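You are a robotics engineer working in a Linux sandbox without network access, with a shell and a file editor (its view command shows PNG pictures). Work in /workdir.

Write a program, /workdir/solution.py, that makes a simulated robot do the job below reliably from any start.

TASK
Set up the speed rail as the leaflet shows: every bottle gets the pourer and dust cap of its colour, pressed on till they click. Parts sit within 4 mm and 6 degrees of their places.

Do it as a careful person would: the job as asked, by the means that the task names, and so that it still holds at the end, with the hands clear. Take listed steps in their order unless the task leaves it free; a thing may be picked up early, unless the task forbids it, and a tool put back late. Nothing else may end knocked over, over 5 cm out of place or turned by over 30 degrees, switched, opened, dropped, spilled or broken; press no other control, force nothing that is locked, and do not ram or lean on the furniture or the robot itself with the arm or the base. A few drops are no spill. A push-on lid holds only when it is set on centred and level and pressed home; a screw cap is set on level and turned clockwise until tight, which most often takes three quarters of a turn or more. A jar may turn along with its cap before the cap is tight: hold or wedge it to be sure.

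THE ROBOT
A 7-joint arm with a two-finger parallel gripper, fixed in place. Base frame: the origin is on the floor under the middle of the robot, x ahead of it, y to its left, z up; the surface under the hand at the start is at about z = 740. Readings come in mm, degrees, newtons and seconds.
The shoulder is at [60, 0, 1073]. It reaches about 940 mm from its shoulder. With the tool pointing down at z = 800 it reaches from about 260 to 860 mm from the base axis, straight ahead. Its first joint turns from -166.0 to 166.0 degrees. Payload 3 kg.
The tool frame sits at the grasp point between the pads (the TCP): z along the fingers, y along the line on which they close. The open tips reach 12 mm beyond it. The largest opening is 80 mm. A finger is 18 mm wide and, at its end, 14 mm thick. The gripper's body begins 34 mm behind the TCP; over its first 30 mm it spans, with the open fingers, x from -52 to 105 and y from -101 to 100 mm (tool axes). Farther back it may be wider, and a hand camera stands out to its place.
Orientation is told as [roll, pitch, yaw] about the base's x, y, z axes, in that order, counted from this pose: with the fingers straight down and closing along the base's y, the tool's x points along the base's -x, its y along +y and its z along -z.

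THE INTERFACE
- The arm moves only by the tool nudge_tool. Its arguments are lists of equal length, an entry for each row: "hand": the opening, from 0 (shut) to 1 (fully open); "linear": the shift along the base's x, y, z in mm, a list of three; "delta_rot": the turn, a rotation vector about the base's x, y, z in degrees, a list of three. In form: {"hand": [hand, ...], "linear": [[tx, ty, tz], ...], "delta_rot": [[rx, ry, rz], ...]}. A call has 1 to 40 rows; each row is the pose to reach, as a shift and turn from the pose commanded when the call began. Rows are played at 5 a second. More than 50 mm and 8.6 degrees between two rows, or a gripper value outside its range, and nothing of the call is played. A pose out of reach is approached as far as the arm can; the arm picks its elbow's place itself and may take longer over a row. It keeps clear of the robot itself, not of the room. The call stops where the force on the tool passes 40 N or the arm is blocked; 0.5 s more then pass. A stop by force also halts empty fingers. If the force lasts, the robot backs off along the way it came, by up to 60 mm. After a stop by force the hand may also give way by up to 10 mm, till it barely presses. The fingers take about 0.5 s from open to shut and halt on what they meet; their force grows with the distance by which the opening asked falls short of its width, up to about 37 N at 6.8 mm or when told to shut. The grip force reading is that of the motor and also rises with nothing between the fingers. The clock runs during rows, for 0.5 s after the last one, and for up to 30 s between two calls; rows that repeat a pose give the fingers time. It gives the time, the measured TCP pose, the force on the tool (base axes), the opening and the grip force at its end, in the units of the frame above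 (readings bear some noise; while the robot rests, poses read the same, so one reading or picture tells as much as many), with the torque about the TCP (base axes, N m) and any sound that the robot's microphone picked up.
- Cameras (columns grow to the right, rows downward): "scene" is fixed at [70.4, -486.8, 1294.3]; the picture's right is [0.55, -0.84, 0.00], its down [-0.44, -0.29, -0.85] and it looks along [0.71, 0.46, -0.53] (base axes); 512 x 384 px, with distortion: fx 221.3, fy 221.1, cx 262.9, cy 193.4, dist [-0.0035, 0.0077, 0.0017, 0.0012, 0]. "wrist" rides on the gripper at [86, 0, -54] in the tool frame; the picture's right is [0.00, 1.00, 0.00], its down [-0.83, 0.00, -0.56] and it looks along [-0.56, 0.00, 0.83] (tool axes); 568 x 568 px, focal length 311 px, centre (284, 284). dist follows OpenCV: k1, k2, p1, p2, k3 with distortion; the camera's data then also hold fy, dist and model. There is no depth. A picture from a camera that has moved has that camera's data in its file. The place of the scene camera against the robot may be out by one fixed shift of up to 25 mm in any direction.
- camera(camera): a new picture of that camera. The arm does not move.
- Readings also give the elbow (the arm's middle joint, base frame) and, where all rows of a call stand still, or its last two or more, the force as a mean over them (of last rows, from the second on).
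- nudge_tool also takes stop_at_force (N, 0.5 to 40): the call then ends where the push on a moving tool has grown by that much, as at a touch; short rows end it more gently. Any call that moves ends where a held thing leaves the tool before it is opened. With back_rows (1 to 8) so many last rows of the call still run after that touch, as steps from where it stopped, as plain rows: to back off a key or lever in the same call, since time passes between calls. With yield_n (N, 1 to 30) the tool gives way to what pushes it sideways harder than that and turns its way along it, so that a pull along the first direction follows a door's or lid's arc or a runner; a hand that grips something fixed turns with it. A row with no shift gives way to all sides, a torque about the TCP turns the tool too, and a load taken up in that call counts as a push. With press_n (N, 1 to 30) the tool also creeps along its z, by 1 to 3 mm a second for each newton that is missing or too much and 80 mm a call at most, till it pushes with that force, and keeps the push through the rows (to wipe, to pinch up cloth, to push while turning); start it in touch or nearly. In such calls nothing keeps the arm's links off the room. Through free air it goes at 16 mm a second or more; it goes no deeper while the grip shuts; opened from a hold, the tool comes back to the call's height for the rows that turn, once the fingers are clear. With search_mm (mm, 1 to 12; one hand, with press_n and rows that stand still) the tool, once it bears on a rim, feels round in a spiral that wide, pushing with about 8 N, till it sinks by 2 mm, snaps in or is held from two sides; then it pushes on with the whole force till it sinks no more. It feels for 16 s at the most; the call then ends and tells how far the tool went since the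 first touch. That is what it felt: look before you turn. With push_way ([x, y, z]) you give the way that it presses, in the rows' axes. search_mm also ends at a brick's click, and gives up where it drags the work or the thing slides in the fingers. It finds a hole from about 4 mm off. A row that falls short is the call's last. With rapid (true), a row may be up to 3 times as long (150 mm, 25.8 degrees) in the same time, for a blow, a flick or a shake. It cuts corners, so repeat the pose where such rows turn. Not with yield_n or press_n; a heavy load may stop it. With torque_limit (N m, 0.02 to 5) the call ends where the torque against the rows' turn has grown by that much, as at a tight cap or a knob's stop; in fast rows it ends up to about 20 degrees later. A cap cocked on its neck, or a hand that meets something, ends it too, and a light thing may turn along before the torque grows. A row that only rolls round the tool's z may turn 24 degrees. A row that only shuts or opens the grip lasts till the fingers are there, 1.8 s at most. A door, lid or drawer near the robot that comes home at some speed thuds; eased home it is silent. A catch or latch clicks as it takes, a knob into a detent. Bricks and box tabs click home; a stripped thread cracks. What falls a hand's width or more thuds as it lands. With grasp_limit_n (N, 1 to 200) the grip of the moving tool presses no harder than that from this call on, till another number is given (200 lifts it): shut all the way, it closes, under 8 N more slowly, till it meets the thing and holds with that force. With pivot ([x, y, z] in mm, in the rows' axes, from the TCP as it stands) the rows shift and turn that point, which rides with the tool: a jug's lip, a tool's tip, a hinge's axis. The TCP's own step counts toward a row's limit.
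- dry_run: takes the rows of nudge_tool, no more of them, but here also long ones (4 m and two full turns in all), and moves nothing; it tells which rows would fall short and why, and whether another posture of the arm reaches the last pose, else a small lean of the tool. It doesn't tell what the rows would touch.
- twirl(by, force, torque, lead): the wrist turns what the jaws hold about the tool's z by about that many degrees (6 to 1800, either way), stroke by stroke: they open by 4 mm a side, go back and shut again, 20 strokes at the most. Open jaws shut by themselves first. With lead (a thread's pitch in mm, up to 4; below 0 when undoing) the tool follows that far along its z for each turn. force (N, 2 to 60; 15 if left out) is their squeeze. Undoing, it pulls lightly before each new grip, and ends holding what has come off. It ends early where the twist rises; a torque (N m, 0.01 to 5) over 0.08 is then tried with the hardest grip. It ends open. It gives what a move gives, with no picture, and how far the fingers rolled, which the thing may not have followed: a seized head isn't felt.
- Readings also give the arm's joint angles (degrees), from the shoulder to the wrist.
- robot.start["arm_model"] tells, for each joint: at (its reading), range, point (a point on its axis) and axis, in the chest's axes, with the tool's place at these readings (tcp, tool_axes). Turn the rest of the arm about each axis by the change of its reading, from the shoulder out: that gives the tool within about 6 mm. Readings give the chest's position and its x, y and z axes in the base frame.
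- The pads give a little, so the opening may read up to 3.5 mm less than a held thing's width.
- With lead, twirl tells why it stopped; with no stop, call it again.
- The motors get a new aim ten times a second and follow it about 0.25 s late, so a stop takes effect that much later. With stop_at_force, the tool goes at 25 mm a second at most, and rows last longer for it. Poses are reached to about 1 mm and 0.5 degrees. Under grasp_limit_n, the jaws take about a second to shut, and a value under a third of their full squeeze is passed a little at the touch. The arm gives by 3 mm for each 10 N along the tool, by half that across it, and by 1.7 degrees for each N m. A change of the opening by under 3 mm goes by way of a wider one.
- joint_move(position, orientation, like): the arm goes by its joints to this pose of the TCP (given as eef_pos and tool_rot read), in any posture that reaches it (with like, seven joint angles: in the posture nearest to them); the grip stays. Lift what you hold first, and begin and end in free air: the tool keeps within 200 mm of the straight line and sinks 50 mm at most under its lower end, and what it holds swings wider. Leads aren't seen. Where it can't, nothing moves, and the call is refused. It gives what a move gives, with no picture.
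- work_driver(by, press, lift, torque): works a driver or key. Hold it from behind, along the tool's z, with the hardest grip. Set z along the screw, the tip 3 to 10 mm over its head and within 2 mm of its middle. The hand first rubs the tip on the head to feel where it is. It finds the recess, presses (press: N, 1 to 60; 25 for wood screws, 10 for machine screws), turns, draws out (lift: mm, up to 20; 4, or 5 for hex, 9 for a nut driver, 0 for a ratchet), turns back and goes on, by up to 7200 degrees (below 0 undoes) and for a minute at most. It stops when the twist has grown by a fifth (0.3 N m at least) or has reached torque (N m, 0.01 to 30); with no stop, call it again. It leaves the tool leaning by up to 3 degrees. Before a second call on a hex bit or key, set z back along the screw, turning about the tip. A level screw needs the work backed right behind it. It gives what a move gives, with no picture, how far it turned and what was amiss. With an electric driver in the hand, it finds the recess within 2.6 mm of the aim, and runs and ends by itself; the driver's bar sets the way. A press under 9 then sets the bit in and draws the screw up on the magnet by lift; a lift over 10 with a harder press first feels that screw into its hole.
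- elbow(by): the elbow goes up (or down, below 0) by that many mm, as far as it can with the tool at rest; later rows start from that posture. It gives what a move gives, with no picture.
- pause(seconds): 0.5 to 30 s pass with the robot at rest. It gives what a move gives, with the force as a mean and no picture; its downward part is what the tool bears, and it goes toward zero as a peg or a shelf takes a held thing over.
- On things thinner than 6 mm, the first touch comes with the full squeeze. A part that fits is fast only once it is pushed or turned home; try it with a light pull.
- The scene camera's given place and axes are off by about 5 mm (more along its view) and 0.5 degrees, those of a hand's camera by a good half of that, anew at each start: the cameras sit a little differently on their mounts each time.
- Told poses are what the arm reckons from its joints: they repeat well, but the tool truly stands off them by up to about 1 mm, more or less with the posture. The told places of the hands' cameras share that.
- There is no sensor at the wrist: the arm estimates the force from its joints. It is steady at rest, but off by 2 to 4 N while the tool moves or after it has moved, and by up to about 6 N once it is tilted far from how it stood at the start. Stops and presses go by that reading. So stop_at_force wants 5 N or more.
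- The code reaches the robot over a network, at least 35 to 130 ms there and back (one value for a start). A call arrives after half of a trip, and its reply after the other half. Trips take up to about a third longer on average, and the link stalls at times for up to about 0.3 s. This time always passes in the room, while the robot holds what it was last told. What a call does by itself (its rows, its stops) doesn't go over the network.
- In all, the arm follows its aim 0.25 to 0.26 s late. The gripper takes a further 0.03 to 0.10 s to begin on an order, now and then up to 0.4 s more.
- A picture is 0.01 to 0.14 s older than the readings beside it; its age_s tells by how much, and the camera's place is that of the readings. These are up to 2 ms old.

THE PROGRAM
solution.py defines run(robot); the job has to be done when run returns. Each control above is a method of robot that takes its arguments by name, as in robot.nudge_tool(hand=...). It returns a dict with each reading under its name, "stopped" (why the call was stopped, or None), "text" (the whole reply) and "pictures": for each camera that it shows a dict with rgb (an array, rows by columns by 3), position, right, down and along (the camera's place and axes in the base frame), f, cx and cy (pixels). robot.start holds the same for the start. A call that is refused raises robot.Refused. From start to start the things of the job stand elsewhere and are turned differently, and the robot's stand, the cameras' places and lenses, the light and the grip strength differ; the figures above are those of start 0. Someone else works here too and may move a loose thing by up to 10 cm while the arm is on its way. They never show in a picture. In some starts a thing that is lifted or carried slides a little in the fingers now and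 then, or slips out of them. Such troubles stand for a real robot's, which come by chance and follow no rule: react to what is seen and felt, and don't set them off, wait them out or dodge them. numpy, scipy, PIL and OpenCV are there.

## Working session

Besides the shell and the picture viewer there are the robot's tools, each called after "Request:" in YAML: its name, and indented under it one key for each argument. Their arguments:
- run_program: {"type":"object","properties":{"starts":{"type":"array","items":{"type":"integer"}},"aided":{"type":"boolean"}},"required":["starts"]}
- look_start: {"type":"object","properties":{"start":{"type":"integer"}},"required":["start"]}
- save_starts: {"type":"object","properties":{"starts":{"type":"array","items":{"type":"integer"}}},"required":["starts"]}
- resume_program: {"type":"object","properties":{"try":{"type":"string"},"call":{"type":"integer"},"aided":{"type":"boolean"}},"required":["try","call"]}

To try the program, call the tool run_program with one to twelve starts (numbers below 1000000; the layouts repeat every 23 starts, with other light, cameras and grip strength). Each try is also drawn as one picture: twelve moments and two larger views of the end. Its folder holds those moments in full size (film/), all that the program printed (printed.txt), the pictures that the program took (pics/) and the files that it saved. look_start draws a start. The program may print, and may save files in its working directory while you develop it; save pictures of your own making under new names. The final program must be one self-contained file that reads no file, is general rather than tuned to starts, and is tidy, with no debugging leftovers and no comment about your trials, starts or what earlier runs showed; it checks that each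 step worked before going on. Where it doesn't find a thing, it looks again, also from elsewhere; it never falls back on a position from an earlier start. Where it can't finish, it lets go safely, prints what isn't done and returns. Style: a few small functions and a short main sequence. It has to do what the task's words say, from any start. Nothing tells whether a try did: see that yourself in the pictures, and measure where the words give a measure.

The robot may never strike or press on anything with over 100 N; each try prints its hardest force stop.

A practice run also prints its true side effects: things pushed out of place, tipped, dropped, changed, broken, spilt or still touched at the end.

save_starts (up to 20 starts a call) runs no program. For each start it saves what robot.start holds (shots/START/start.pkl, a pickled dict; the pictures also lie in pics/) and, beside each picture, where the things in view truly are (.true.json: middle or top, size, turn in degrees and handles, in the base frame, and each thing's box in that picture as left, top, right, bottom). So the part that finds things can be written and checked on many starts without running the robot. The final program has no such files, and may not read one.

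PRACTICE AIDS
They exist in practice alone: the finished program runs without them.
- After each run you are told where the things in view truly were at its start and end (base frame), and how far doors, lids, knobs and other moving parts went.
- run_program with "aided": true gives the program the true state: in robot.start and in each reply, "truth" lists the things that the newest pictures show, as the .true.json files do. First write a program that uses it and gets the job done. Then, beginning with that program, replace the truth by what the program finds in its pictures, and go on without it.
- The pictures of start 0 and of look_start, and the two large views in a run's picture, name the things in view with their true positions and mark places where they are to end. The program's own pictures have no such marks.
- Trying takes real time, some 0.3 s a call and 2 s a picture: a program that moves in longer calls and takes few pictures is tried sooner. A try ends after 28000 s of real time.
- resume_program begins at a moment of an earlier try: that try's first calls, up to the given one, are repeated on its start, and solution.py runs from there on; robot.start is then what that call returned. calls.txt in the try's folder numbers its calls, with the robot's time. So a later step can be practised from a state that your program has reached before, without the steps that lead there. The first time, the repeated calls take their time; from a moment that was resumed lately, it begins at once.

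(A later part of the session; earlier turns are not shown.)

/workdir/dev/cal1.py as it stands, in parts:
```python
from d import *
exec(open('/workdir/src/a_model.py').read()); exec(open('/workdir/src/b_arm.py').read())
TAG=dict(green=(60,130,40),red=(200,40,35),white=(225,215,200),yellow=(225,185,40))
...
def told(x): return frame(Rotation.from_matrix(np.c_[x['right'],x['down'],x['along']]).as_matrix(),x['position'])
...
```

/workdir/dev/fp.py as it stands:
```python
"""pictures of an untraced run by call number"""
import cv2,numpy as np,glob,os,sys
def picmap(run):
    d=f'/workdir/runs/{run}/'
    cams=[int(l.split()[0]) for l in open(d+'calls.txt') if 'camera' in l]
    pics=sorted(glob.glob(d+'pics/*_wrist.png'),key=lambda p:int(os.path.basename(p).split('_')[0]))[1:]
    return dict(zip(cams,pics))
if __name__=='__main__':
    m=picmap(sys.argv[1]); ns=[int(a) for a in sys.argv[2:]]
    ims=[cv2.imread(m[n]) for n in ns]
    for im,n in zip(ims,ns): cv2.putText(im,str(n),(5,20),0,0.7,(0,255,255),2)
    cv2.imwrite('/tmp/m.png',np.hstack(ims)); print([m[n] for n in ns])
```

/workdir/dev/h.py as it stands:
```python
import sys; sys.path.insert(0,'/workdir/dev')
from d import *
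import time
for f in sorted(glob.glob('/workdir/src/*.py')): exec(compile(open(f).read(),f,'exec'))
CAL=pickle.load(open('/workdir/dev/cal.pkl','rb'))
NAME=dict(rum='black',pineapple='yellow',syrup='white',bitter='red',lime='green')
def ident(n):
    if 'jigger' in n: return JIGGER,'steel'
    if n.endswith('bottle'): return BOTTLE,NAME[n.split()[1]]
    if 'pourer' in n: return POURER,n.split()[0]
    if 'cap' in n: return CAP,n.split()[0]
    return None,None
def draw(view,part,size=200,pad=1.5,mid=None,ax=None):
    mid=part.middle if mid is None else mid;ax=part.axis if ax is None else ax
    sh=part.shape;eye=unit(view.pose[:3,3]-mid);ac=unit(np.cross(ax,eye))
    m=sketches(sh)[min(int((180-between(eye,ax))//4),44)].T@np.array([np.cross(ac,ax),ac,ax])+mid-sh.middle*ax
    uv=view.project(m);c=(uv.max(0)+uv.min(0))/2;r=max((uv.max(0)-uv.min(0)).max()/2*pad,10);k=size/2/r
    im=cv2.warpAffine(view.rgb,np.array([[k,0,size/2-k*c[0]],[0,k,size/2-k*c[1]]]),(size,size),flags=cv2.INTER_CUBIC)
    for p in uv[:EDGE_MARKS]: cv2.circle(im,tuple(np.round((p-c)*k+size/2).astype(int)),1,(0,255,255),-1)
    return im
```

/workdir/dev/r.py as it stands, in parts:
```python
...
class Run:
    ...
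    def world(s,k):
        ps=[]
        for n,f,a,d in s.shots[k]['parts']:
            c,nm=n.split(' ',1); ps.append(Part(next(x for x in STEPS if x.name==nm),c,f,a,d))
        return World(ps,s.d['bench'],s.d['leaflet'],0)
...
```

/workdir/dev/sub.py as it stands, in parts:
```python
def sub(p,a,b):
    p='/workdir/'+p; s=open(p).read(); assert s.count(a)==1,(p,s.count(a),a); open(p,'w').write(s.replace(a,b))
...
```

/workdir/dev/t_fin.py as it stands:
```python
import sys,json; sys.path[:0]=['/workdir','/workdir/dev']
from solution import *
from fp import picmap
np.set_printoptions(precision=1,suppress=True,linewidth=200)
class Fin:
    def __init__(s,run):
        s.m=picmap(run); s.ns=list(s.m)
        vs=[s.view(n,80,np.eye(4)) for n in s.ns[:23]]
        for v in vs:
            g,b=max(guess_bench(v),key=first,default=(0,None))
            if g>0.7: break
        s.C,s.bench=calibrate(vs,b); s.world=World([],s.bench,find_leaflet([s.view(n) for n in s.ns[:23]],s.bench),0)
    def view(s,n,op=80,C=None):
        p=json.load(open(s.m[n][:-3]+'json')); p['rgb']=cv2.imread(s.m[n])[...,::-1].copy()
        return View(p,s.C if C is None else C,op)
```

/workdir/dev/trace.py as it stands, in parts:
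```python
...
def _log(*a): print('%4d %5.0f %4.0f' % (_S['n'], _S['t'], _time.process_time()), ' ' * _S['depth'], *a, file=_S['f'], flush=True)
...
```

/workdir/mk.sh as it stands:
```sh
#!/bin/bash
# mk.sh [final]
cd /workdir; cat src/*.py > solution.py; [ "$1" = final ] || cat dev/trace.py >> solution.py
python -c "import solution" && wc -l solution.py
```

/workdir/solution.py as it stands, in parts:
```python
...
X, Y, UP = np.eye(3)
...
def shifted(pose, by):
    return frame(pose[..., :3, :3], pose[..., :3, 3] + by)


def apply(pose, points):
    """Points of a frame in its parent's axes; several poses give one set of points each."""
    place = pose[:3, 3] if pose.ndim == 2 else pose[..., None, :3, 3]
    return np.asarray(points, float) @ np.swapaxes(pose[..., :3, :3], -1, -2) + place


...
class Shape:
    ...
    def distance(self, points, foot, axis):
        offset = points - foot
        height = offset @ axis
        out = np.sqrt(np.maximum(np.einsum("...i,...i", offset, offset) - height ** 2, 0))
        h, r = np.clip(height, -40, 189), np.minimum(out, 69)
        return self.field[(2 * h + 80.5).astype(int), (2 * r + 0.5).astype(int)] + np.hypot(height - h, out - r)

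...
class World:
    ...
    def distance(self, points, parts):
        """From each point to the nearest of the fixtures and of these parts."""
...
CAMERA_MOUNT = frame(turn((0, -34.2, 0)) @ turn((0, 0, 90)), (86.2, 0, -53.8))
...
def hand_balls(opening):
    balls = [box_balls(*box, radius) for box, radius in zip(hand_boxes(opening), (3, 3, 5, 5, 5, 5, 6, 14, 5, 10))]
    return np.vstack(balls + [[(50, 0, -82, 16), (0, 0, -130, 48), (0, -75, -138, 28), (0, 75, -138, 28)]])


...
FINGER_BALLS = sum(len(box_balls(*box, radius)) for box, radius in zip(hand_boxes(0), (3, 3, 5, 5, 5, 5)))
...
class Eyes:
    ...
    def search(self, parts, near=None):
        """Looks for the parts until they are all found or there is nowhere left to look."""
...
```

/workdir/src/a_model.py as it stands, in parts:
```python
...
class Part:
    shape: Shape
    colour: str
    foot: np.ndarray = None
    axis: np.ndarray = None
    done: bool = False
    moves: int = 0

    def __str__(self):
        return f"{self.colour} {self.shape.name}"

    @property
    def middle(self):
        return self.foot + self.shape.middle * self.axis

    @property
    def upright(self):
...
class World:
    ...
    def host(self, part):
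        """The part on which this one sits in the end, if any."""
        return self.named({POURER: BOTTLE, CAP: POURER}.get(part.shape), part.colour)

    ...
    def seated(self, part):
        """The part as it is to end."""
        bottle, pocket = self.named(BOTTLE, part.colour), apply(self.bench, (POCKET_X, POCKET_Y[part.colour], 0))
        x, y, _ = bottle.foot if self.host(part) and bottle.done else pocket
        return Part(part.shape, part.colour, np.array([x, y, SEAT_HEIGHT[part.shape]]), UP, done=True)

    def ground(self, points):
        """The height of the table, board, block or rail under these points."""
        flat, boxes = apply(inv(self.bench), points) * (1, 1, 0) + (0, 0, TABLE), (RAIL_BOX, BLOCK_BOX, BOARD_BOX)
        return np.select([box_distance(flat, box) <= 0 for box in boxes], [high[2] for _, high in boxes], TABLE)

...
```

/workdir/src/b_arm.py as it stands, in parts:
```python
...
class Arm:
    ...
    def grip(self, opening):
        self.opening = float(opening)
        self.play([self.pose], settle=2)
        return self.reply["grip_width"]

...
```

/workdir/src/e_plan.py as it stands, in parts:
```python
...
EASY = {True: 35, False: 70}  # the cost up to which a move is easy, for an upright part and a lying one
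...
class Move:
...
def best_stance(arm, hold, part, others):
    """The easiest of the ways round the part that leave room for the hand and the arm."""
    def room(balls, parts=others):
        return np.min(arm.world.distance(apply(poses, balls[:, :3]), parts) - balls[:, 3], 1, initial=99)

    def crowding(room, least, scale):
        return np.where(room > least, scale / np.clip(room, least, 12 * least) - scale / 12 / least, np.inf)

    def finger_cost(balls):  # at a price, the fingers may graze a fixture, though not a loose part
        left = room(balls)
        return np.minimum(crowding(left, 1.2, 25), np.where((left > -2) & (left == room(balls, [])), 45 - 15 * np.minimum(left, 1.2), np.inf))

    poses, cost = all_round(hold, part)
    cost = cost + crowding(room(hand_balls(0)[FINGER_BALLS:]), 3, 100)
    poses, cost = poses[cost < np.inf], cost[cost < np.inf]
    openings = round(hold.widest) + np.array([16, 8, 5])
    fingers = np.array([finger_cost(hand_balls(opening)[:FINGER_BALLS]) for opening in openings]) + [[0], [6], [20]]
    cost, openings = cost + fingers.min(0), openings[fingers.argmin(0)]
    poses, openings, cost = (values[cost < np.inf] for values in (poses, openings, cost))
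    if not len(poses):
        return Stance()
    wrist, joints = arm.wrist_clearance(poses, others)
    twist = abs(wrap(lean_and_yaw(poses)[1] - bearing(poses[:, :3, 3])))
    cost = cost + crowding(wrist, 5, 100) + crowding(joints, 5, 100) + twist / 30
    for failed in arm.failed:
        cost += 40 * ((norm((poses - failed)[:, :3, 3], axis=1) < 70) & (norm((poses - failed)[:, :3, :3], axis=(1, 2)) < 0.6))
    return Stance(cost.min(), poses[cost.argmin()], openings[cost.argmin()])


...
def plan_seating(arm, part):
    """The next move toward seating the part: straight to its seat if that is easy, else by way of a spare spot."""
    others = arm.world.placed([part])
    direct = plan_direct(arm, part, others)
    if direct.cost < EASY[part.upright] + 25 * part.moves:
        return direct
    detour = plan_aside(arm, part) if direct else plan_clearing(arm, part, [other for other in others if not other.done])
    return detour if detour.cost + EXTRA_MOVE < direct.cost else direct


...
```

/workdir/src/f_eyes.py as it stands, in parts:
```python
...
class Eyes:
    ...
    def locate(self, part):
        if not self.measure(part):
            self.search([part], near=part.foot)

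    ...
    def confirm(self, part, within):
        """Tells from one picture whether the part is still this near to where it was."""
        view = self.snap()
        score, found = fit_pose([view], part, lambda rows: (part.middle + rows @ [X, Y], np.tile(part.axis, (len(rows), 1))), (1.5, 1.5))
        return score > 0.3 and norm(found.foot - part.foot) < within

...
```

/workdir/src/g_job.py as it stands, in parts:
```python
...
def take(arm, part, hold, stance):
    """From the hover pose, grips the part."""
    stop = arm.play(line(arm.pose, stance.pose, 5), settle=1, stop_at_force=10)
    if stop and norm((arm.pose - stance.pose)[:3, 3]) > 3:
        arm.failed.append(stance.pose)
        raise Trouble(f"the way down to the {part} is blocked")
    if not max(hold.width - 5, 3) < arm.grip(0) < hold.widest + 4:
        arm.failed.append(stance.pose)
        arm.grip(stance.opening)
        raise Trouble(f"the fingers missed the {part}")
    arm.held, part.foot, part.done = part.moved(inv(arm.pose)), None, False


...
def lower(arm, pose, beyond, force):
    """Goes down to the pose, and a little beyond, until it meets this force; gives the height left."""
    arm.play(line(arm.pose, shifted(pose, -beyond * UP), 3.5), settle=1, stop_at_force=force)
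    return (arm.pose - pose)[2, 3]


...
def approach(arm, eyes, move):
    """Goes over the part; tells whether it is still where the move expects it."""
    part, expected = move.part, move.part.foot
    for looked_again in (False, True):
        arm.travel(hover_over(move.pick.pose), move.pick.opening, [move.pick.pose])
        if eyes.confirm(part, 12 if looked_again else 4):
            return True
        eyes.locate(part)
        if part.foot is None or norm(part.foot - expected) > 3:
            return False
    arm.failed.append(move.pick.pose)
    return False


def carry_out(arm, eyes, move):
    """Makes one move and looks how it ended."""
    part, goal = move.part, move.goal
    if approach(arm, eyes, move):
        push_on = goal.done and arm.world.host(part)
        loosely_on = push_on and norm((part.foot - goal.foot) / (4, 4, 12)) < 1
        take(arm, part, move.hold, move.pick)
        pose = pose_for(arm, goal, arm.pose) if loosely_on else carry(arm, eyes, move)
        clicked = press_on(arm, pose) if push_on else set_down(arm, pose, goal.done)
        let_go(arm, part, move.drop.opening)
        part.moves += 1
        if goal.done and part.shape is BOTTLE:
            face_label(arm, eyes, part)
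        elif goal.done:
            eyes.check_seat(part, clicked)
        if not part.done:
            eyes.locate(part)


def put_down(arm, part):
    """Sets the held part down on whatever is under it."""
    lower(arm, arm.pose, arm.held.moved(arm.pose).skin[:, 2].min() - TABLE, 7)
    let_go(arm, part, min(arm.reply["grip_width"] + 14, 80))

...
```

View /tmp/m.png

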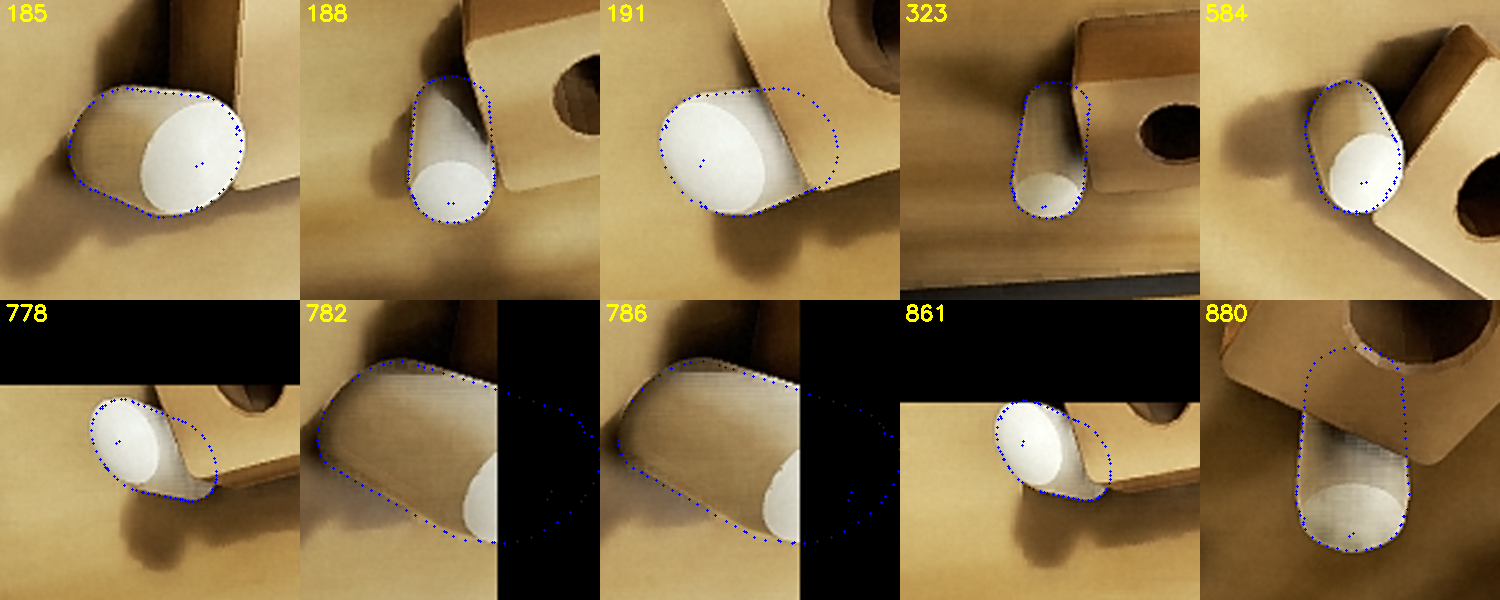

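```bash
cd /workdir && cat > /tmp/a.py <<'E'
import sys; sys.path.insert(0,'/workdir/dev')
from t_fin import *
F=Fin('026_start23009')
t=shifted(F.view(880).told@inv(CAMERA_MOUNT),-45*UP)
for op in (34,30,26,22,18):
    b=hand_balls(op)[:FINGER_BALLS]; print(op, (F.world.distance(apply(t,b[:,:3]),[])-b[:,3]).min().round(1))
E
python /tmp/a.py; sed -n 612,630p runs/026_start23009/calls.txt | awk '{printf "%s:%s:%s ", $1,$2,substr($4,1,3)} END {print ""}'
cat > dev/probe.py <<'E'
import numpy as np, cv2
def run(robot):
    def show(tag, r): print(tag, r['eef_pos'], 'F', r['wrist_force'], 'w', r['grip_width'], r['finger_force'], (r['stopped'] or '')[:60])
    r = robot.camera(camera='wrist'); p=np.array(robot.start['eef_pos']); print(robot.start['tool_rot'], robot.start['joint angles'])
    print([(t['name'],t['centre']) for t in r['truth'] if np.linalg.norm((t['centre']-p)[:2])<20]); show('start', robot.start)
    w=robot.start['grip_width']/80
    def still(hands, **k): return robot.nudge_tool(hand=list(hands), linear=[[0,0,0]]*len(hands), delta_rot=[[0,0,0]]*len(hands), **k)
    show('slow', still([0]*3, grasp_limit_n=7)); show('full', still([0]*3, grasp_limit_n=200)); show('open', still([w]*3))
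    show('lim60', still([0]*3, grasp_limit_n=60)); show('open', still([w]*3, grasp_limit_n=200))
    show('ramp', still(list(np.linspace(w,18/80,8))+[0,0])); show('open', still([w]*3))
    show('fast', still([0]*3)); show('open', still([w]*3))
E
cp dev/probe.py solution.py
```

```text
34 3.1
30 1.4
26 -0.2
22 -1.9
18 -3.6
612:909.9:nud 613:910.0:cam 614:910.1:dry 615:912.2:nud 616:912.3:cam 617:912.6:dry 618:914.0:nud 619:917.5:nud 620:918.6:elb 621:921.3:nud 622:922.2:nud 623:922.9:nud 624:926.7:nud 625:927.9:nud 626:929.2:nud 627:931.0:nud 628:931.2:dry 629:933.2:nud 630:934.6:nud 
```

Request:
resume_program:
  try: "026_start23009"
  call: 621
  aided: true

```text
start 23009: the program ran to its end; ended at 936 s after 10 calls; force stops 0; side effects: none; picture: runs/028_start23009/film.png
truly, at the start (base frame, mm): small rum bottle middle [930.0, 21.0, 765.0], turned -123.0 degrees; small pineapple bottle middle [439.0, 189.0, 765.0], turned -43.0 degrees; small syrup bottle middle [812.0, 194.0, 822.0], turned -36.0 degrees; small bitter bottle middle [271.0, 525.0, 822.0], turned -82.0 degrees; small lime bottle middle [492.0, 725.0, 812.0], turned 145.0 degrees; short jigger middle [732.0, 408.0, 791.0], turned -102.0 degrees; black pourer middle [602.0, 545.0, 780.0], turned 124.0 degrees; black dust cap middle [680.0, 33.0, 758.0], turned -176.0 degrees; yellow pourer middle [327.0, 669.0, 770.0], turned -53.0 degrees; yellow dust cap middle [738.0, 117.0, 768.0], turned -92.0 degrees; white pourer middle [663.0, 478.0, 780.0], turned 68.0 degrees; white dust cap middle [527.0, 307.0, 768.0], turned -131.0 degrees; red pourer middle [617.0, 247.0, 780.0], turned 77.0 degrees; green pourer middle [311.0, 402.0, 770.0], turned -69.0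 degrees; green dust cap middle [802.0, 304.0, 768.0], turned -99.0 degrees
truly, at the end (base frame, mm): small rum bottle middle [501.0, 509.0, 830.0], turned -47.0 degrees; small pineapple bottle middle [552.0, 458.0, 830.0], turned -46.0 degrees; small syrup bottle middle [603.0, 407.0, 830.0], turned -46.0 degrees; small bitter bottle middle [654.0, 356.0, 830.0], turned -151.0 degrees; small lime bottle middle [492.0, 725.0, 812.0], turned 145.0 degrees; short jigger middle [198.0, 353.0, 781.0], turned -70.0 degrees; black pourer middle [134.0, 459.0, 770.0], turned 127.0 degrees; black dust cap middle [680.0, 33.0, 758.0], turned -176.0 degrees; yellow pourer middle [327.0, 669.0, 770.0], turned -53.0 degrees; yellow dust cap middle [738.0, 117.0, 768.0], turned -92.0 degrees; white pourer middle [510.0, 44.0, 770.0], turned 69.0 degrees; white dust cap middle [527.0, 307.0, 768.0], turned -131.0 degrees; red pourer middle [617.0, 247.0, 780.0], turned 77.0 degrees; red dust cap middle [892.0, 129.0, 768.0], turned -36.0 degrees; green pourer middle [311.0, 402.0, 770.0], turned -69.0 degrees; green dust cap middle [365.0, 293.0, 758.0], turned -66.0 degrees
[-0.1, 0.2, -49.4] [47.1, 38.8, -19.4, 91.7, 15.5, 52.3, 71.5]
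[('small bitter bottle', [654.0, 356.0, 830.0])]
start [654.3, 357.6, 889.7] F [-0.3, -1.1, -3.0] w 43.0 0.0 
slow [654.1, 357.5, 890.6] F [-1.0, -1.2, -2.5] w 25.9 7.5 
full [654.0, 357.5, 890.6] F [-0.8, -1.0, -2.7] w 25.9 38.7 
open [654.0, 357.5, 890.6] F [-0.2, -0.4, -2.3] w 43.0 0.0 
lim60 [654.0, 357.4, 890.5] F [-0.9, -0.8, -2.5] w 25.9 39.2 
open [655.2, 357.0, 890.6] F [-0.1, 0.0, -2.4] w 43.0 0.1 
ramp [655.1, 356.9, 890.6] F [-0.9, -0.4, -2.6] w 25.9 39.1 
open [655.1, 356.9, 890.6] F [-0.7, -0.2, -2.8] w 43.0 0.1 
fast [655.1, 356.9, 890.8] F [-1.0, -0.1, -2.5] w 25.9 38.5 
open [655.1, 356.9, 890.8] F [-0.6, -0.3, -2.6] w 42.7 0.1
```

```bash
cd /workdir && python - <<'E'
s=open('dev/probe.py').read()
s=s[:s.index("    show('slow'")]+"    show('fast', still([0]*3)); show('open', still([w]*3))\n"
open('dev/probe.py','w').write(s)
E
cp dev/probe.py solution.py
```

```text
(no output)
```

Request:
resume_program:
  try: "026_start23009"
  call: 621
  aided: true

```text
start 23009: the program ran to its end; ended at 924 s after 3 calls; force stops 0; side effects: none; picture: runs/029_start23009/film.png
truly, at the start (base frame, mm): small rum bottle middle [930.0, 21.0, 765.0], turned -123.0 degrees; small pineapple bottle middle [439.0, 189.0, 765.0], turned -43.0 degrees; small syrup bottle middle [812.0, 194.0, 822.0], turned -36.0 degrees; small bitter bottle middle [271.0, 525.0, 822.0], turned -82.0 degrees; small lime bottle middle [492.0, 725.0, 812.0], turned 145.0 degrees; short jigger middle [732.0, 408.0, 791.0], turned -102.0 degrees; black pourer middle [602.0, 545.0, 780.0], turned 124.0 degrees; black dust cap middle [680.0, 33.0, 758.0], turned -176.0 degrees; yellow pourer middle [327.0, 669.0, 770.0], turned -53.0 degrees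; yellow dust cap middle [738.0, 117.0, 768.0], turned -92.0 degrees; white pourer middle [663.0, 478.0, 780.0], turned 68.0 degrees; white dust cap middle [527.0, 307.0, 768.0], turned -131.0 degrees; red pourer middle [617.0, 247.0, 780.0], turned 77.0 degrees; green pourer middle [311.0, 402.0, 770.0], turned -69.0 degrees; green dust cap middle [802.0, 304.0, 768.0], turned -99.0 degrees
truly, at the end (base frame, mm): small rum bottle middle [501.0, 509.0, 830.0], turned -47.0 degrees; small pineapple bottle middle [552.0, 458.0, 830.0], turned -46.0 degrees; small syrup bottle middle [603.0, 407.0, 830.0], turned -46.0 degrees; small bitter bottle middle [654.0, 357.0, 830.0], turned -151.0 degrees; small lime bottle middle [492.0, 725.0, 812.0], turned 145.0 degrees; short jigger middle [198.0, 353.0, 781.0], turned -70.0 degrees; black pourer middle [134.0, 459.0, 770.0], turned 127.0 degrees; black dust cap middle [680.0, 33.0, 758.0], turned -176.0 degrees; yellow pourer middle [327.0, 669.0, 770.0], turned -53.0 degrees; yellow dust cap middle [738.0, 117.0, 768.0], turned -92.0 degrees; white pourer middle [510.0, 44.0, 770.0], turned 69.0 degrees; white dust cap middle [527.0, 307.0, 768.0], turned -131.0 degrees; red pourer middle [617.0, 247.0, 780.0], turned 77.0 degrees; red dust cap middle [892.0, 129.0, 768.0], turned -36.0 degrees; green pourer middle [311.0, 402.0, 770.0], turned -69.0 degrees; green dust cap middle [365.0, 293.0, 758.0], turned -66.0 degrees
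[-0.1, 0.2, -49.4] [47.1, 38.8, -19.4, 91.7, 15.5, 52.3, 71.5]
[('small bitter bottle', [654.0, 356.0, 830.0])]
start [654.3, 357.6, 889.7] F [-0.3, -1.1, -3.0] w 43.0 0.0 
fast [654.1, 357.4, 890.1] F [-0.9, -2.3, -1.8] w 25.9 39.5 
open [654.1, 357.4, 890.1] F [0.0, -1.4, -2.3] w 43.0 0.0
```

```bash
cd /workdir && cat dev/drill.py && python - <<'E'
import sys; sys.path.insert(0,'dev')
from sub import sub
sub('src/e_plan.py','''    def finger_cost(balls):  # at a price, the fingers may graze a fixture, though not a loose part
        left = room(balls)
        return np.minimum(crowding(left, 1.2, 25), np.where((left > -2) & (left == room(balls, [])), 45 - 15 * np.minimum(left, 1.2), np.inf))
''','''    def finger_cost(opening):  # at a price, the fingers may graze a fixture, though not a loose part
        opened, shut = (hand_balls(width)[:FINGER_BALLS] for width in (opening, round(hold.width)))
        to_fixtures = room(np.vstack([opened, shut]), [])
        left = np.minimum(room(opened), to_fixtures)
        grazing = np.where((left > -2) & (left == to_fixtures), 45 - 15 * np.minimum(left, 1.2), np.inf)
        return np.minimum(crowding(left, 1.2, 25), grazing)
''')
sub('src/e_plan.py','finger_cost(hand_balls(opening)[:FINGER_BALLS]) for','finger_cost(opening) for')
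sub('src/e_plan.py','''    if direct.cost < EASY[part.upright] + 25 * part.moves:''','''    if direct.cost < EASY[part.upright] + 25 * part.moves or (direct and arm.world.loosely_on(part)):''')
sub('src/a_model.py','''    def ground(self, points):''','''    def loosely_on(self, part):
        """Whether a pourer or a cap is in its place and only has to be pressed home."""
        return bool(self.host(part)) and part.upright and norm((part.foot - self.seated(part).foot) / (4, 4, 12)) < 1

    def ground(self, points):''')
sub('src/a_model.py','''    moves: int = 0
''','''    moves: int = 0
    silent_presses: int = 0
''')
sub('src/g_job.py','''    if not max(hold.width - 5, 3) < arm.grip(0) < hold.widest + 4:''','''    if not max(hold.width - 5, 3) < arm.grip(0) < hold.widest + 4 or arm.reply["stopped"]:''')
sub('src/g_job.py','''        if eyes.confirm(part, 12 if looked_again else 4):''','''        if arm.world.loosely_on(part) or eyes.confirm(part, 12 if looked_again else 4):''')
sub('src/g_job.py','''        loosely_on = push_on and norm((part.foot - goal.foot) / (4, 4, 12)) < 1
''','''        loosely_on = push_on and arm.world.loosely_on(part)
''')
sub('src/g_job.py','''        if not part.done:
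            eyes.locate(part)


def put_down''','''        if not part.done:
            eyes.locate(part)
        elif push_on and not clicked:  # it is pressed again; if it stays silent each time, it was home already
            part.silent_presses += 1
            part.done = part.silent_presses > 2


def put_down''')
E
./mk.sh final; cat dev/par.sh; cat dev/t11.py; nproc
```

```text
# ======== practice drill: lets go of two small parts near the rail to exercise the recovery
_carry = carry
def carry(arm, eyes, move):
    pose = _carry(arm, eyes, move)
    rng = _S.setdefault('rng', np.random.default_rng(int(abs(eyes.correction[0, 3]) * 1000)))
    todo = _S.setdefault('drill', dict(zip(('white pourer', 'red dust cap'), rng.permutation([0, 75]))))
    if move.goal.done and str(move.part) in todo:
        back = todo.pop(str(move.part))
        arm.play(line(arm.pose, shifted(arm.pose, back * arm.world.bench[:3, 0] + rng.uniform(-14, 14, 3) * (1, 1, 0)), 10))
        if back: arm.play(line(arm.pose, shifted(arm.pose, -40 * UP), 10))
        _log('DRILL', move.part, back); arm.held = None; arm.grip(50)
        raise Trouble('drill')
    return pose
1585 solution.py
#!/bin/bash
# par.sh script args... : splits args over two processes
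export OMP_NUM_THREADS=1 OPENBLAS_NUM_THREADS=1 OPENCV_FOR_THREADS_NUM=1
s=$1; shift; a=(); b=(); i=0
for x in "$@"; do if (( i%2 )); then b+=($x); else a+=($x); fi; i=$((i+1)); done
python $s ${a[@]} > /tmp/o1 2>&1 & python $s ${b[@]} > /tmp/o2 2>&1; wait; cat /tmp/o1 /tmp/o2
from t10 import *
T=[time.time()]
def attempt(arm,eyes,m):
    w=arm.world;p=m.part;loc=lambda p:'%s%s'%(apply(inv(w.bench),p.foot).round()[:2],'' if p.upright else ' L%.0f'%wrap(bearing(p.axis)-bearing(w.bench[:3,0])))
    if m.cost>SHOW[0]: print('  ',p,loc(p),'->','SEAT' if m.goal.done else loc(m.goal),desc((m.hold,m.pick,m.drop)),'%.0fs'%(time.time()-T[0]),flush=True)
    p.foot,p.axis,p.done=m.goal.foot,m.goal.axis,m.goal.done;p.moves+=1;T[0]=time.time()
SHOW=[125]
import h;h.attempt=attempt
class E:
    def __getattr__(s,k): return lambda *a:None
if __name__=='__main__':
  for s in map(int,sys.argv[1:]):
    w,arm=setup(s%23);s>22 and perturb(w,s);T0=time.time();print(s);set_up_rail(arm,E())
    print('   moves',sum(p.moves for p in w.parts),'%.0fs'%(time.time()-T0),'LEFT',[str(p) for p in w.parts if not p.done])
2
```

```bash
cd /workdir && cat > dev/drill2.py <<'E'


# ======== practice drill: lets go of parts short of the click, and hides some clicks
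_press_on = press_on
def press_on(arm, pose):
    todo = _S.setdefault('drill', {'white pourer': 9, 'green pourer': 4, 'white dust cap': 7, 'black dust cap': 5, 'green dust cap': 12, 'yellow pourer': 0, 'red dust cap': 0})
    short = todo.pop(str(arm.held), None)
    if short is None: return _press_on(arm, pose)
    _log('DRILL', arm.held, short)
    if not short: _press_on(arm, pose); return False
    arm.heard = ''; lower(arm, shifted(pose, short * UP), 0, 14)
    return 'snap' in arm.heard
E
cd dev && time ./par.sh t11.py $(seq 23 45) 2>&1 | grep -v -E "^   [a-z]+ [a-z ]+\[" | paste - - | sort -n
```

```text
23	   moves 15 5s LEFT []
24	   moves 22 29s LEFT []
25	   moves 22 44s LEFT []
26	   moves 22 43s LEFT []
27	   moves 17 5s LEFT []
28	   moves 23 38s LEFT []
29	   moves 21 43s LEFT []
30	   moves 19 11s LEFT []
31	   moves 20 31s LEFT []
32	   moves 22 35s LEFT []
33	   moves 18 9s LEFT []
34	   moves 22 44s LEFT []
35	   moves 18 11s LEFT []
36	   moves 25 83s LEFT []
37	   moves 19 17s LEFT []
38	   moves 16 5s LEFT []
39	   moves 19 13s LEFT []
40	   moves 21 29s LEFT []
41	   moves 20 34s LEFT []
42	   moves 24 38s LEFT []
43	   moves 18 5s LEFT []
44	   moves 22 31s LEFT []
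45	   moves 20 24s LEFT []
real	6m26.585s
user	10m24.009s
sys	0m0.805s
```

```bash
cd /workdir && ./mk.sh && cat dev/drill2.py >> solution.py && python -c "import solution"
```

```text
1666 solution.py
```

Request:
run_program:
  starts: [23009,101,4]
  aided: true

```text
start 23009: the program ran to its end; ended at 1716 s after 1190 calls; force stops 0; side effects: none; picture: runs/030_start23009/film.png
truly, at the start (base frame, mm): small rum bottle middle [930.0, 21.0, 765.0], turned -123.0 degrees; small pineapple bottle middle [439.0, 189.0, 765.0], turned -43.0 degrees; small syrup bottle middle [812.0, 194.0, 822.0], turned -36.0 degrees; small bitter bottle middle [271.0, 525.0, 822.0], turned -82.0 degrees; small lime bottle middle [492.0, 725.0, 812.0], turned 145.0 degrees; short jigger middle [732.0, 408.0, 791.0], turned -102.0 degrees; black pourer middle [602.0, 545.0, 780.0], turned 124.0 degrees; black dust cap middle [680.0, 33.0, 758.0], turned -176.0 degrees; yellow pourer middle [327.0, 669.0, 770.0], turned -53.0 degrees; yellow dust cap middle [738.0, 117.0, 768.0], turned -92.0 degrees; white pourer middle [663.0, 478.0, 780.0], turned 68.0 degrees; white dust cap middle [527.0, 307.0, 768.0], turned -131.0 degrees; red pourer middle [617.0, 247.0, 780.0], turned 77.0 degrees; green pourer middle [311.0, 402.0, 770.0], turned -69.0 degrees; green dust cap middle [802.0, 304.0, 768.0], turned -99.0 degrees
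truly, at the end (base frame, mm): small rum bottle middle [501.0, 509.0, 830.0], turned -45.0 degrees; small pineapple bottle middle [552.0, 459.0, 830.0], turned -44.0 degrees; small syrup bottle middle [604.0, 408.0, 830.0], turned -44.0 degrees; small bitter bottle middle [654.0, 355.0, 830.0], turned -47.0 degrees; small lime bottle middle [705.0, 305.0, 830.0], turned -44.0 degrees; short jigger middle [752.0, 259.0, 799.0], turned -137.0 degrees; black pourer middle [501.0, 509.0, 912.0], turned 100.0 degrees; black dust cap middle [501.0, 509.0, 932.0], turned -156.0 degrees; yellow pourer middle [552.0, 459.0, 912.0], turned -114.0 degrees; yellow dust cap middle [552.0, 459.0, 932.0], turned -96.0 degrees; white pourer middle [604.0, 408.0, 912.0], turned 63.0 degrees; white dust cap middle [604.0, 408.0, 932.0], turned -52.0 degrees; red pourer middle [654.0, 355.0, 912.0], turned 37.0 degrees; red dust cap middle [654.0, 355.0, 932.0], turned -5.0 degrees; green pourer middle [705.0, 305.0, 912.0], turned -130.0 degrees; green dust cap middle [705.0, 305.0, 932.0], turned -52.0 degrees
The speed rail is set up.

start 101: the program ran to its end; ended at 1682 s after 1167 calls; force stops 0; side effects: none; picture: runs/030_start101/film.png
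truly, at the start (base frame, mm): small rum bottle middle [930.0, 21.0, 765.0], turned -123.0 degrees; small pineapple bottle middle [439.0, 189.0, 765.0], turned -43.0 degrees; small syrup bottle middle [812.0, 194.0, 822.0], turned -36.0 degrees; small bitter bottle middle [271.0, 525.0, 822.0], turned -82.0 degrees; small lime bottle middle [492.0, 725.0, 812.0], turned 145.0 degrees; short jigger middle [732.0, 408.0, 791.0], turned -102.0 degrees; black pourer middle [602.0, 545.0, 780.0], turned 124.0 degrees; black dust cap middle [680.0, 33.0, 758.0], turned -176.0 degrees; yellow pourer middle [327.0, 669.0, 770.0], turned -53.0 degrees; yellow dust cap middle [738.0, 117.0, 768.0], turned -92.0 degrees; white pourer middle [663.0, 478.0, 780.0], turned 68.0 degrees; white dust cap middle [527.0, 307.0, 768.0], turned -131.0 degrees; red pourer middle [617.0, 247.0, 780.0], turned 77.0 degrees; red dust cap middle [892.0, 129.0, 768.0], turned -36.0 degrees; green pourer middle [311.0, 402.0, 770.0], turned -69.0 degrees; green dust cap middle [802.0, 304.0, 768.0], turned -99.0 degrees
truly, at the end (base frame, mm): small rum bottle middle [501.0, 509.0, 830.0], turned -43.0 degrees; small pineapple bottle middle [553.0, 458.0, 830.0], turned -44.0 degrees; small syrup bottle middle [604.0, 407.0, 830.0], turned -44.0 degrees; small bitter bottle middle [655.0, 357.0, 830.0], turned -45.0 degrees; small lime bottle middle [706.0, 306.0, 830.0], turned -44.0 degrees; short jigger middle [752.0, 258.0, 799.0], turned -133.0 degrees; black pourer middle [501.0, 509.0, 912.0], turned 98.0 degrees; black dust cap middle [501.0, 509.0, 932.0], turned -159.0 degrees; yellow pourer middle [553.0, 458.0, 912.0], turned -126.0 degrees; yellow dust cap middle [553.0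, 458.0, 932.0], turned -101.0 degrees; white pourer middle [605.0, 407.0, 912.0], turned 66.0 degrees; white dust cap middle [605.0, 407.0, 932.0], turned -50.0 degrees; red pourer middle [655.0, 357.0, 912.0], turned 48.0 degrees; red dust cap middle [655.0, 357.0, 932.0], turned 3.0 degrees; green pourer middle [706.0, 306.0, 912.0], turned -129.0 degrees; green dust cap middle [706.0, 306.0, 932.0], turned -53.0 degrees
The speed rail is set up.

start 4: the program ran to its end; ended at 1461 s after 1022 calls; force stops 0; side effects: none; picture: runs/030_start4/film.png
truly, at the start (base frame, mm): small rum bottle middle [660.0, -629.0, 812.0], turned 2.0 degrees; small pineapple bottle middle [749.0, -183.0, 822.0], turned -107.0 degrees; small syrup bottle middle [549.0, -565.0, 822.0], turned -99.0 degrees; small bitter bottle middle [688.0, 136.0, 822.0], turned 19.0 degrees; small lime bottle middle [814.0, 78.0, 812.0], turned 136.0 degrees; short jigger middle [458.0, -412.0, 781.0], turned -119.0 degrees; black pourer middle [735.0, 35.0, 780.0], turned -33.0 degrees; black dust cap middle [471.0, -222.0, 758.0], turned -103.0 degrees; yellow pourer middle [566.0, 58.0, 780.0], turned -18.0 degrees; yellow dust cap middle [796.0, -464.0, 758.0], turned 21.0 degrees; white pourer middle [483.0, 89.0, 770.0], turned 42.0 degrees; white dust cap middle [680.0, -491.0, 768.0], turned 24.0 degrees; red pourer middle [458.0, -311.0, 770.0], turned -155.0 degrees; red dust cap middle [515.0, -263.0, 768.0], turned -133.0 degrees; green pourer middle [438.0, -46.0, 770.0], turned -57.0 degrees; green dust cap middle [570.0, -117.0, 768.0], turned -53.0 degrees
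truly, at the end (base frame, mm): small rum bottle middle [664.0, -45.0, 830.0], turned -88.0 degrees; small pineapple bottle middle [665.0, -117.0, 830.0], turned -91.0 degrees; small syrup bottle middle [663.0, -189.0, 830.0], turned -91.0 degrees; small bitter bottle middle [665.0, -262.0, 830.0], turned -92.0 degrees; small lime bottle middle [664.0, -334.0, 830.0], turned -92.0 degrees; short jigger middle [664.0, -400.0, 799.0], turned -129.0 degrees; black pourer middle [664.0, -45.0, 912.0], turned -44.0 degrees; black dust cap middle [664.0, -45.0, 932.0], turned -97.0 degrees; yellow pourer middle [665.0, -117.0, 912.0], turned -65.0 degrees; yellow dust cap middle [665.0, -117.0, 932.0], turned 85.0 degrees; white pourer middle [663.0, -189.0, 912.0], turned -16.0 degrees; white dust cap middle [663.0, -189.0, 932.0], turned -53.0 degrees; red pourer middle [665.0, -262.0, 912.0], turned -158.0 degrees; red dust cap middle [665.0, -262.0, 932.0], turned -143.0 degrees; green pourer middle [664.0, -334.0, 912.0], turned -99.0 degrees; green dust cap middle [664.0, -334.0, 932.0], turned -86.0 degrees
The speed rail is set up.
```

```bash
cd /workdir && ./mk.sh final; for s in 23009 101 4; do echo "== $s snaps: $(grep -c ' snap F' runs/030_start$s/log.txt)"; awk '/carry_out .*(pourer|dust cap) -> SEAT/{printf "\n%s %s:", $5,$6} /DRILL/{printf " DRILL%s",$NF} / snap F/{printf " SNAP"} /press_n/{printf " feel"} /check_seat = .*(pourer|cap)/{match($0,/(True|False) [0-9.]+/); printf " chk(%s)",substr($0,RSTART,RLENGTH)} /measure = /&&on{match($0,/(True|False) [0-9.]+/); printf " meas(%s)",substr($0,RSTART,RLENGTH)} /pourer -> SEAT/{on=1} /EXC|search /&&on{printf " [%s %s]",$4,$5}' runs/030_start$s/log.txt | paste -sd'|' | cut -c1-1500; done
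```

```text
1585 solution.py
== 23009 snaps: 10
|black pourer: SNAP chk(True 0.69)|yellow pourer: DRILL0 SNAP chk(True 0.75)|yellow pourer: chk(True 0.76)|yellow pourer: chk(True 0.75)|white pourer: DRILL9 chk(True 0.58)|white pourer: SNAP chk(True 0.61)|red pourer: SNAP chk(True 0.79)|green pourer: DRILL4 chk(True 0.76)|green pourer: SNAP chk(True 0.76)|black dust: DRILL5 chk(True 0.71)|black dust: SNAP chk(True 0.72)|yellow dust: SNAP chk(True 0.68)|white dust: DRILL7 chk(True 0.51)|white dust: SNAP chk(True 0.45)|red dust: DRILL0 SNAP chk(True 0.67)|red dust: chk(True 0.67)|red dust: chk(True 0.67)|green dust: DRILL12 chk(True 0.71)|green dust: SNAP chk(True 0.70)
== 101 snaps: 10
|black pourer: SNAP chk(True 0.68)|yellow pourer: DRILL0 SNAP chk(True 0.73)|yellow pourer: chk(True 0.73)|yellow pourer: chk(True 0.71)|white pourer: DRILL9 chk(True 0.59)|white pourer: SNAP chk(True 0.59)|red pourer: SNAP chk(True 0.72)|green pourer: DRILL4 chk(True 0.75)|green pourer: SNAP chk(True 0.74)|black dust: DRILL5 chk(True 0.66)|black dust: SNAP chk(True 0.62)|yellow dust: SNAP chk(True 0.69)|white dust: DRILL7 chk(True 0.39)|white dust: SNAP chk(True 0.39)|red dust: DRILL0 SNAP chk(True 0.61)|red dust: chk(True 0.66)|red dust: chk(True 0.63)|green dust: DRILL12 chk(True 0.66)|green dust: SNAP chk(True 0.67)
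== 4 snaps: 10
|black pourer: SNAP chk(True 0.73)|yellow pourer: DRILL0 SNAP chk(True 0.74)|yellow pourer: chk(True 0.74)|yellow pourer: chk(True 0.77)|white pourer: DRILL9 chk(True 0.63)|white pourer: SNAP chk(True 0.64)|red pourer: SNAP chk(True 0.78)|green pourer: DRILL4 chk(True 0.79)|green pourer: SNAP chk(True 0.80)|black dust: meas(False 0.10) [search ['black] meas(True 0.86)|black dust: DRILL5 chk(True 0.74)|black dust: SNAP chk(True 0.70)|yellow dust: SNAP chk(True 0.68)|white dust: DRILL7 chk(True 0.51)|white dust: SNAP chk(True 0.48)|red dust: DRILL0 SNAP chk(True 0.72)|red dust: chk(True 0.70)|red dust: chk(True 0.71)|green dust: DRILL12 chk(True 0.71)|green dust: SNAP chk(True 0.67)
```

```bash
cd /workdir && python - <<'E'
import re,numpy as np,collections
c=collections.Counter()
for s in (23009,101,4):
    snapped=set();cur=None
    for l in open(f'runs/030_start{s}/log.txt'):
        if m:=re.search(r'carry_out (\w+ (pourer|dust cap))',l): cur=m.group(1)
        if ' snap F' in l: snapped.add(cur)
        if m:=re.search(r'check_seat = (\w+ (pourer|dust cap)) \w+ [\d.]+ \[(.*?)\].*ERR \[(.*?)\]',l):
            z=float(m.group(3).split()[2])+(30 if m.group(2)=='pourer' else 17.5)-float(m.group(4).split()[2])
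            c[m.group(2),'clicked' if m.group(1) in snapped else 'loose',round(z)]+=1
print(sorted(c.items()))
E
./mk.sh final; cp solution.py dev/final_v2.py; grep -c -E "_log|DRILL|truth" solution.py
```

```text
[(('dust cap', 'clicked', 932), 21), (('dust cap', 'loose', 933), 9), (('pourer', 'clicked', 912), 21), (('pourer', 'loose', 913), 6)]
1585 solution.py
0
```

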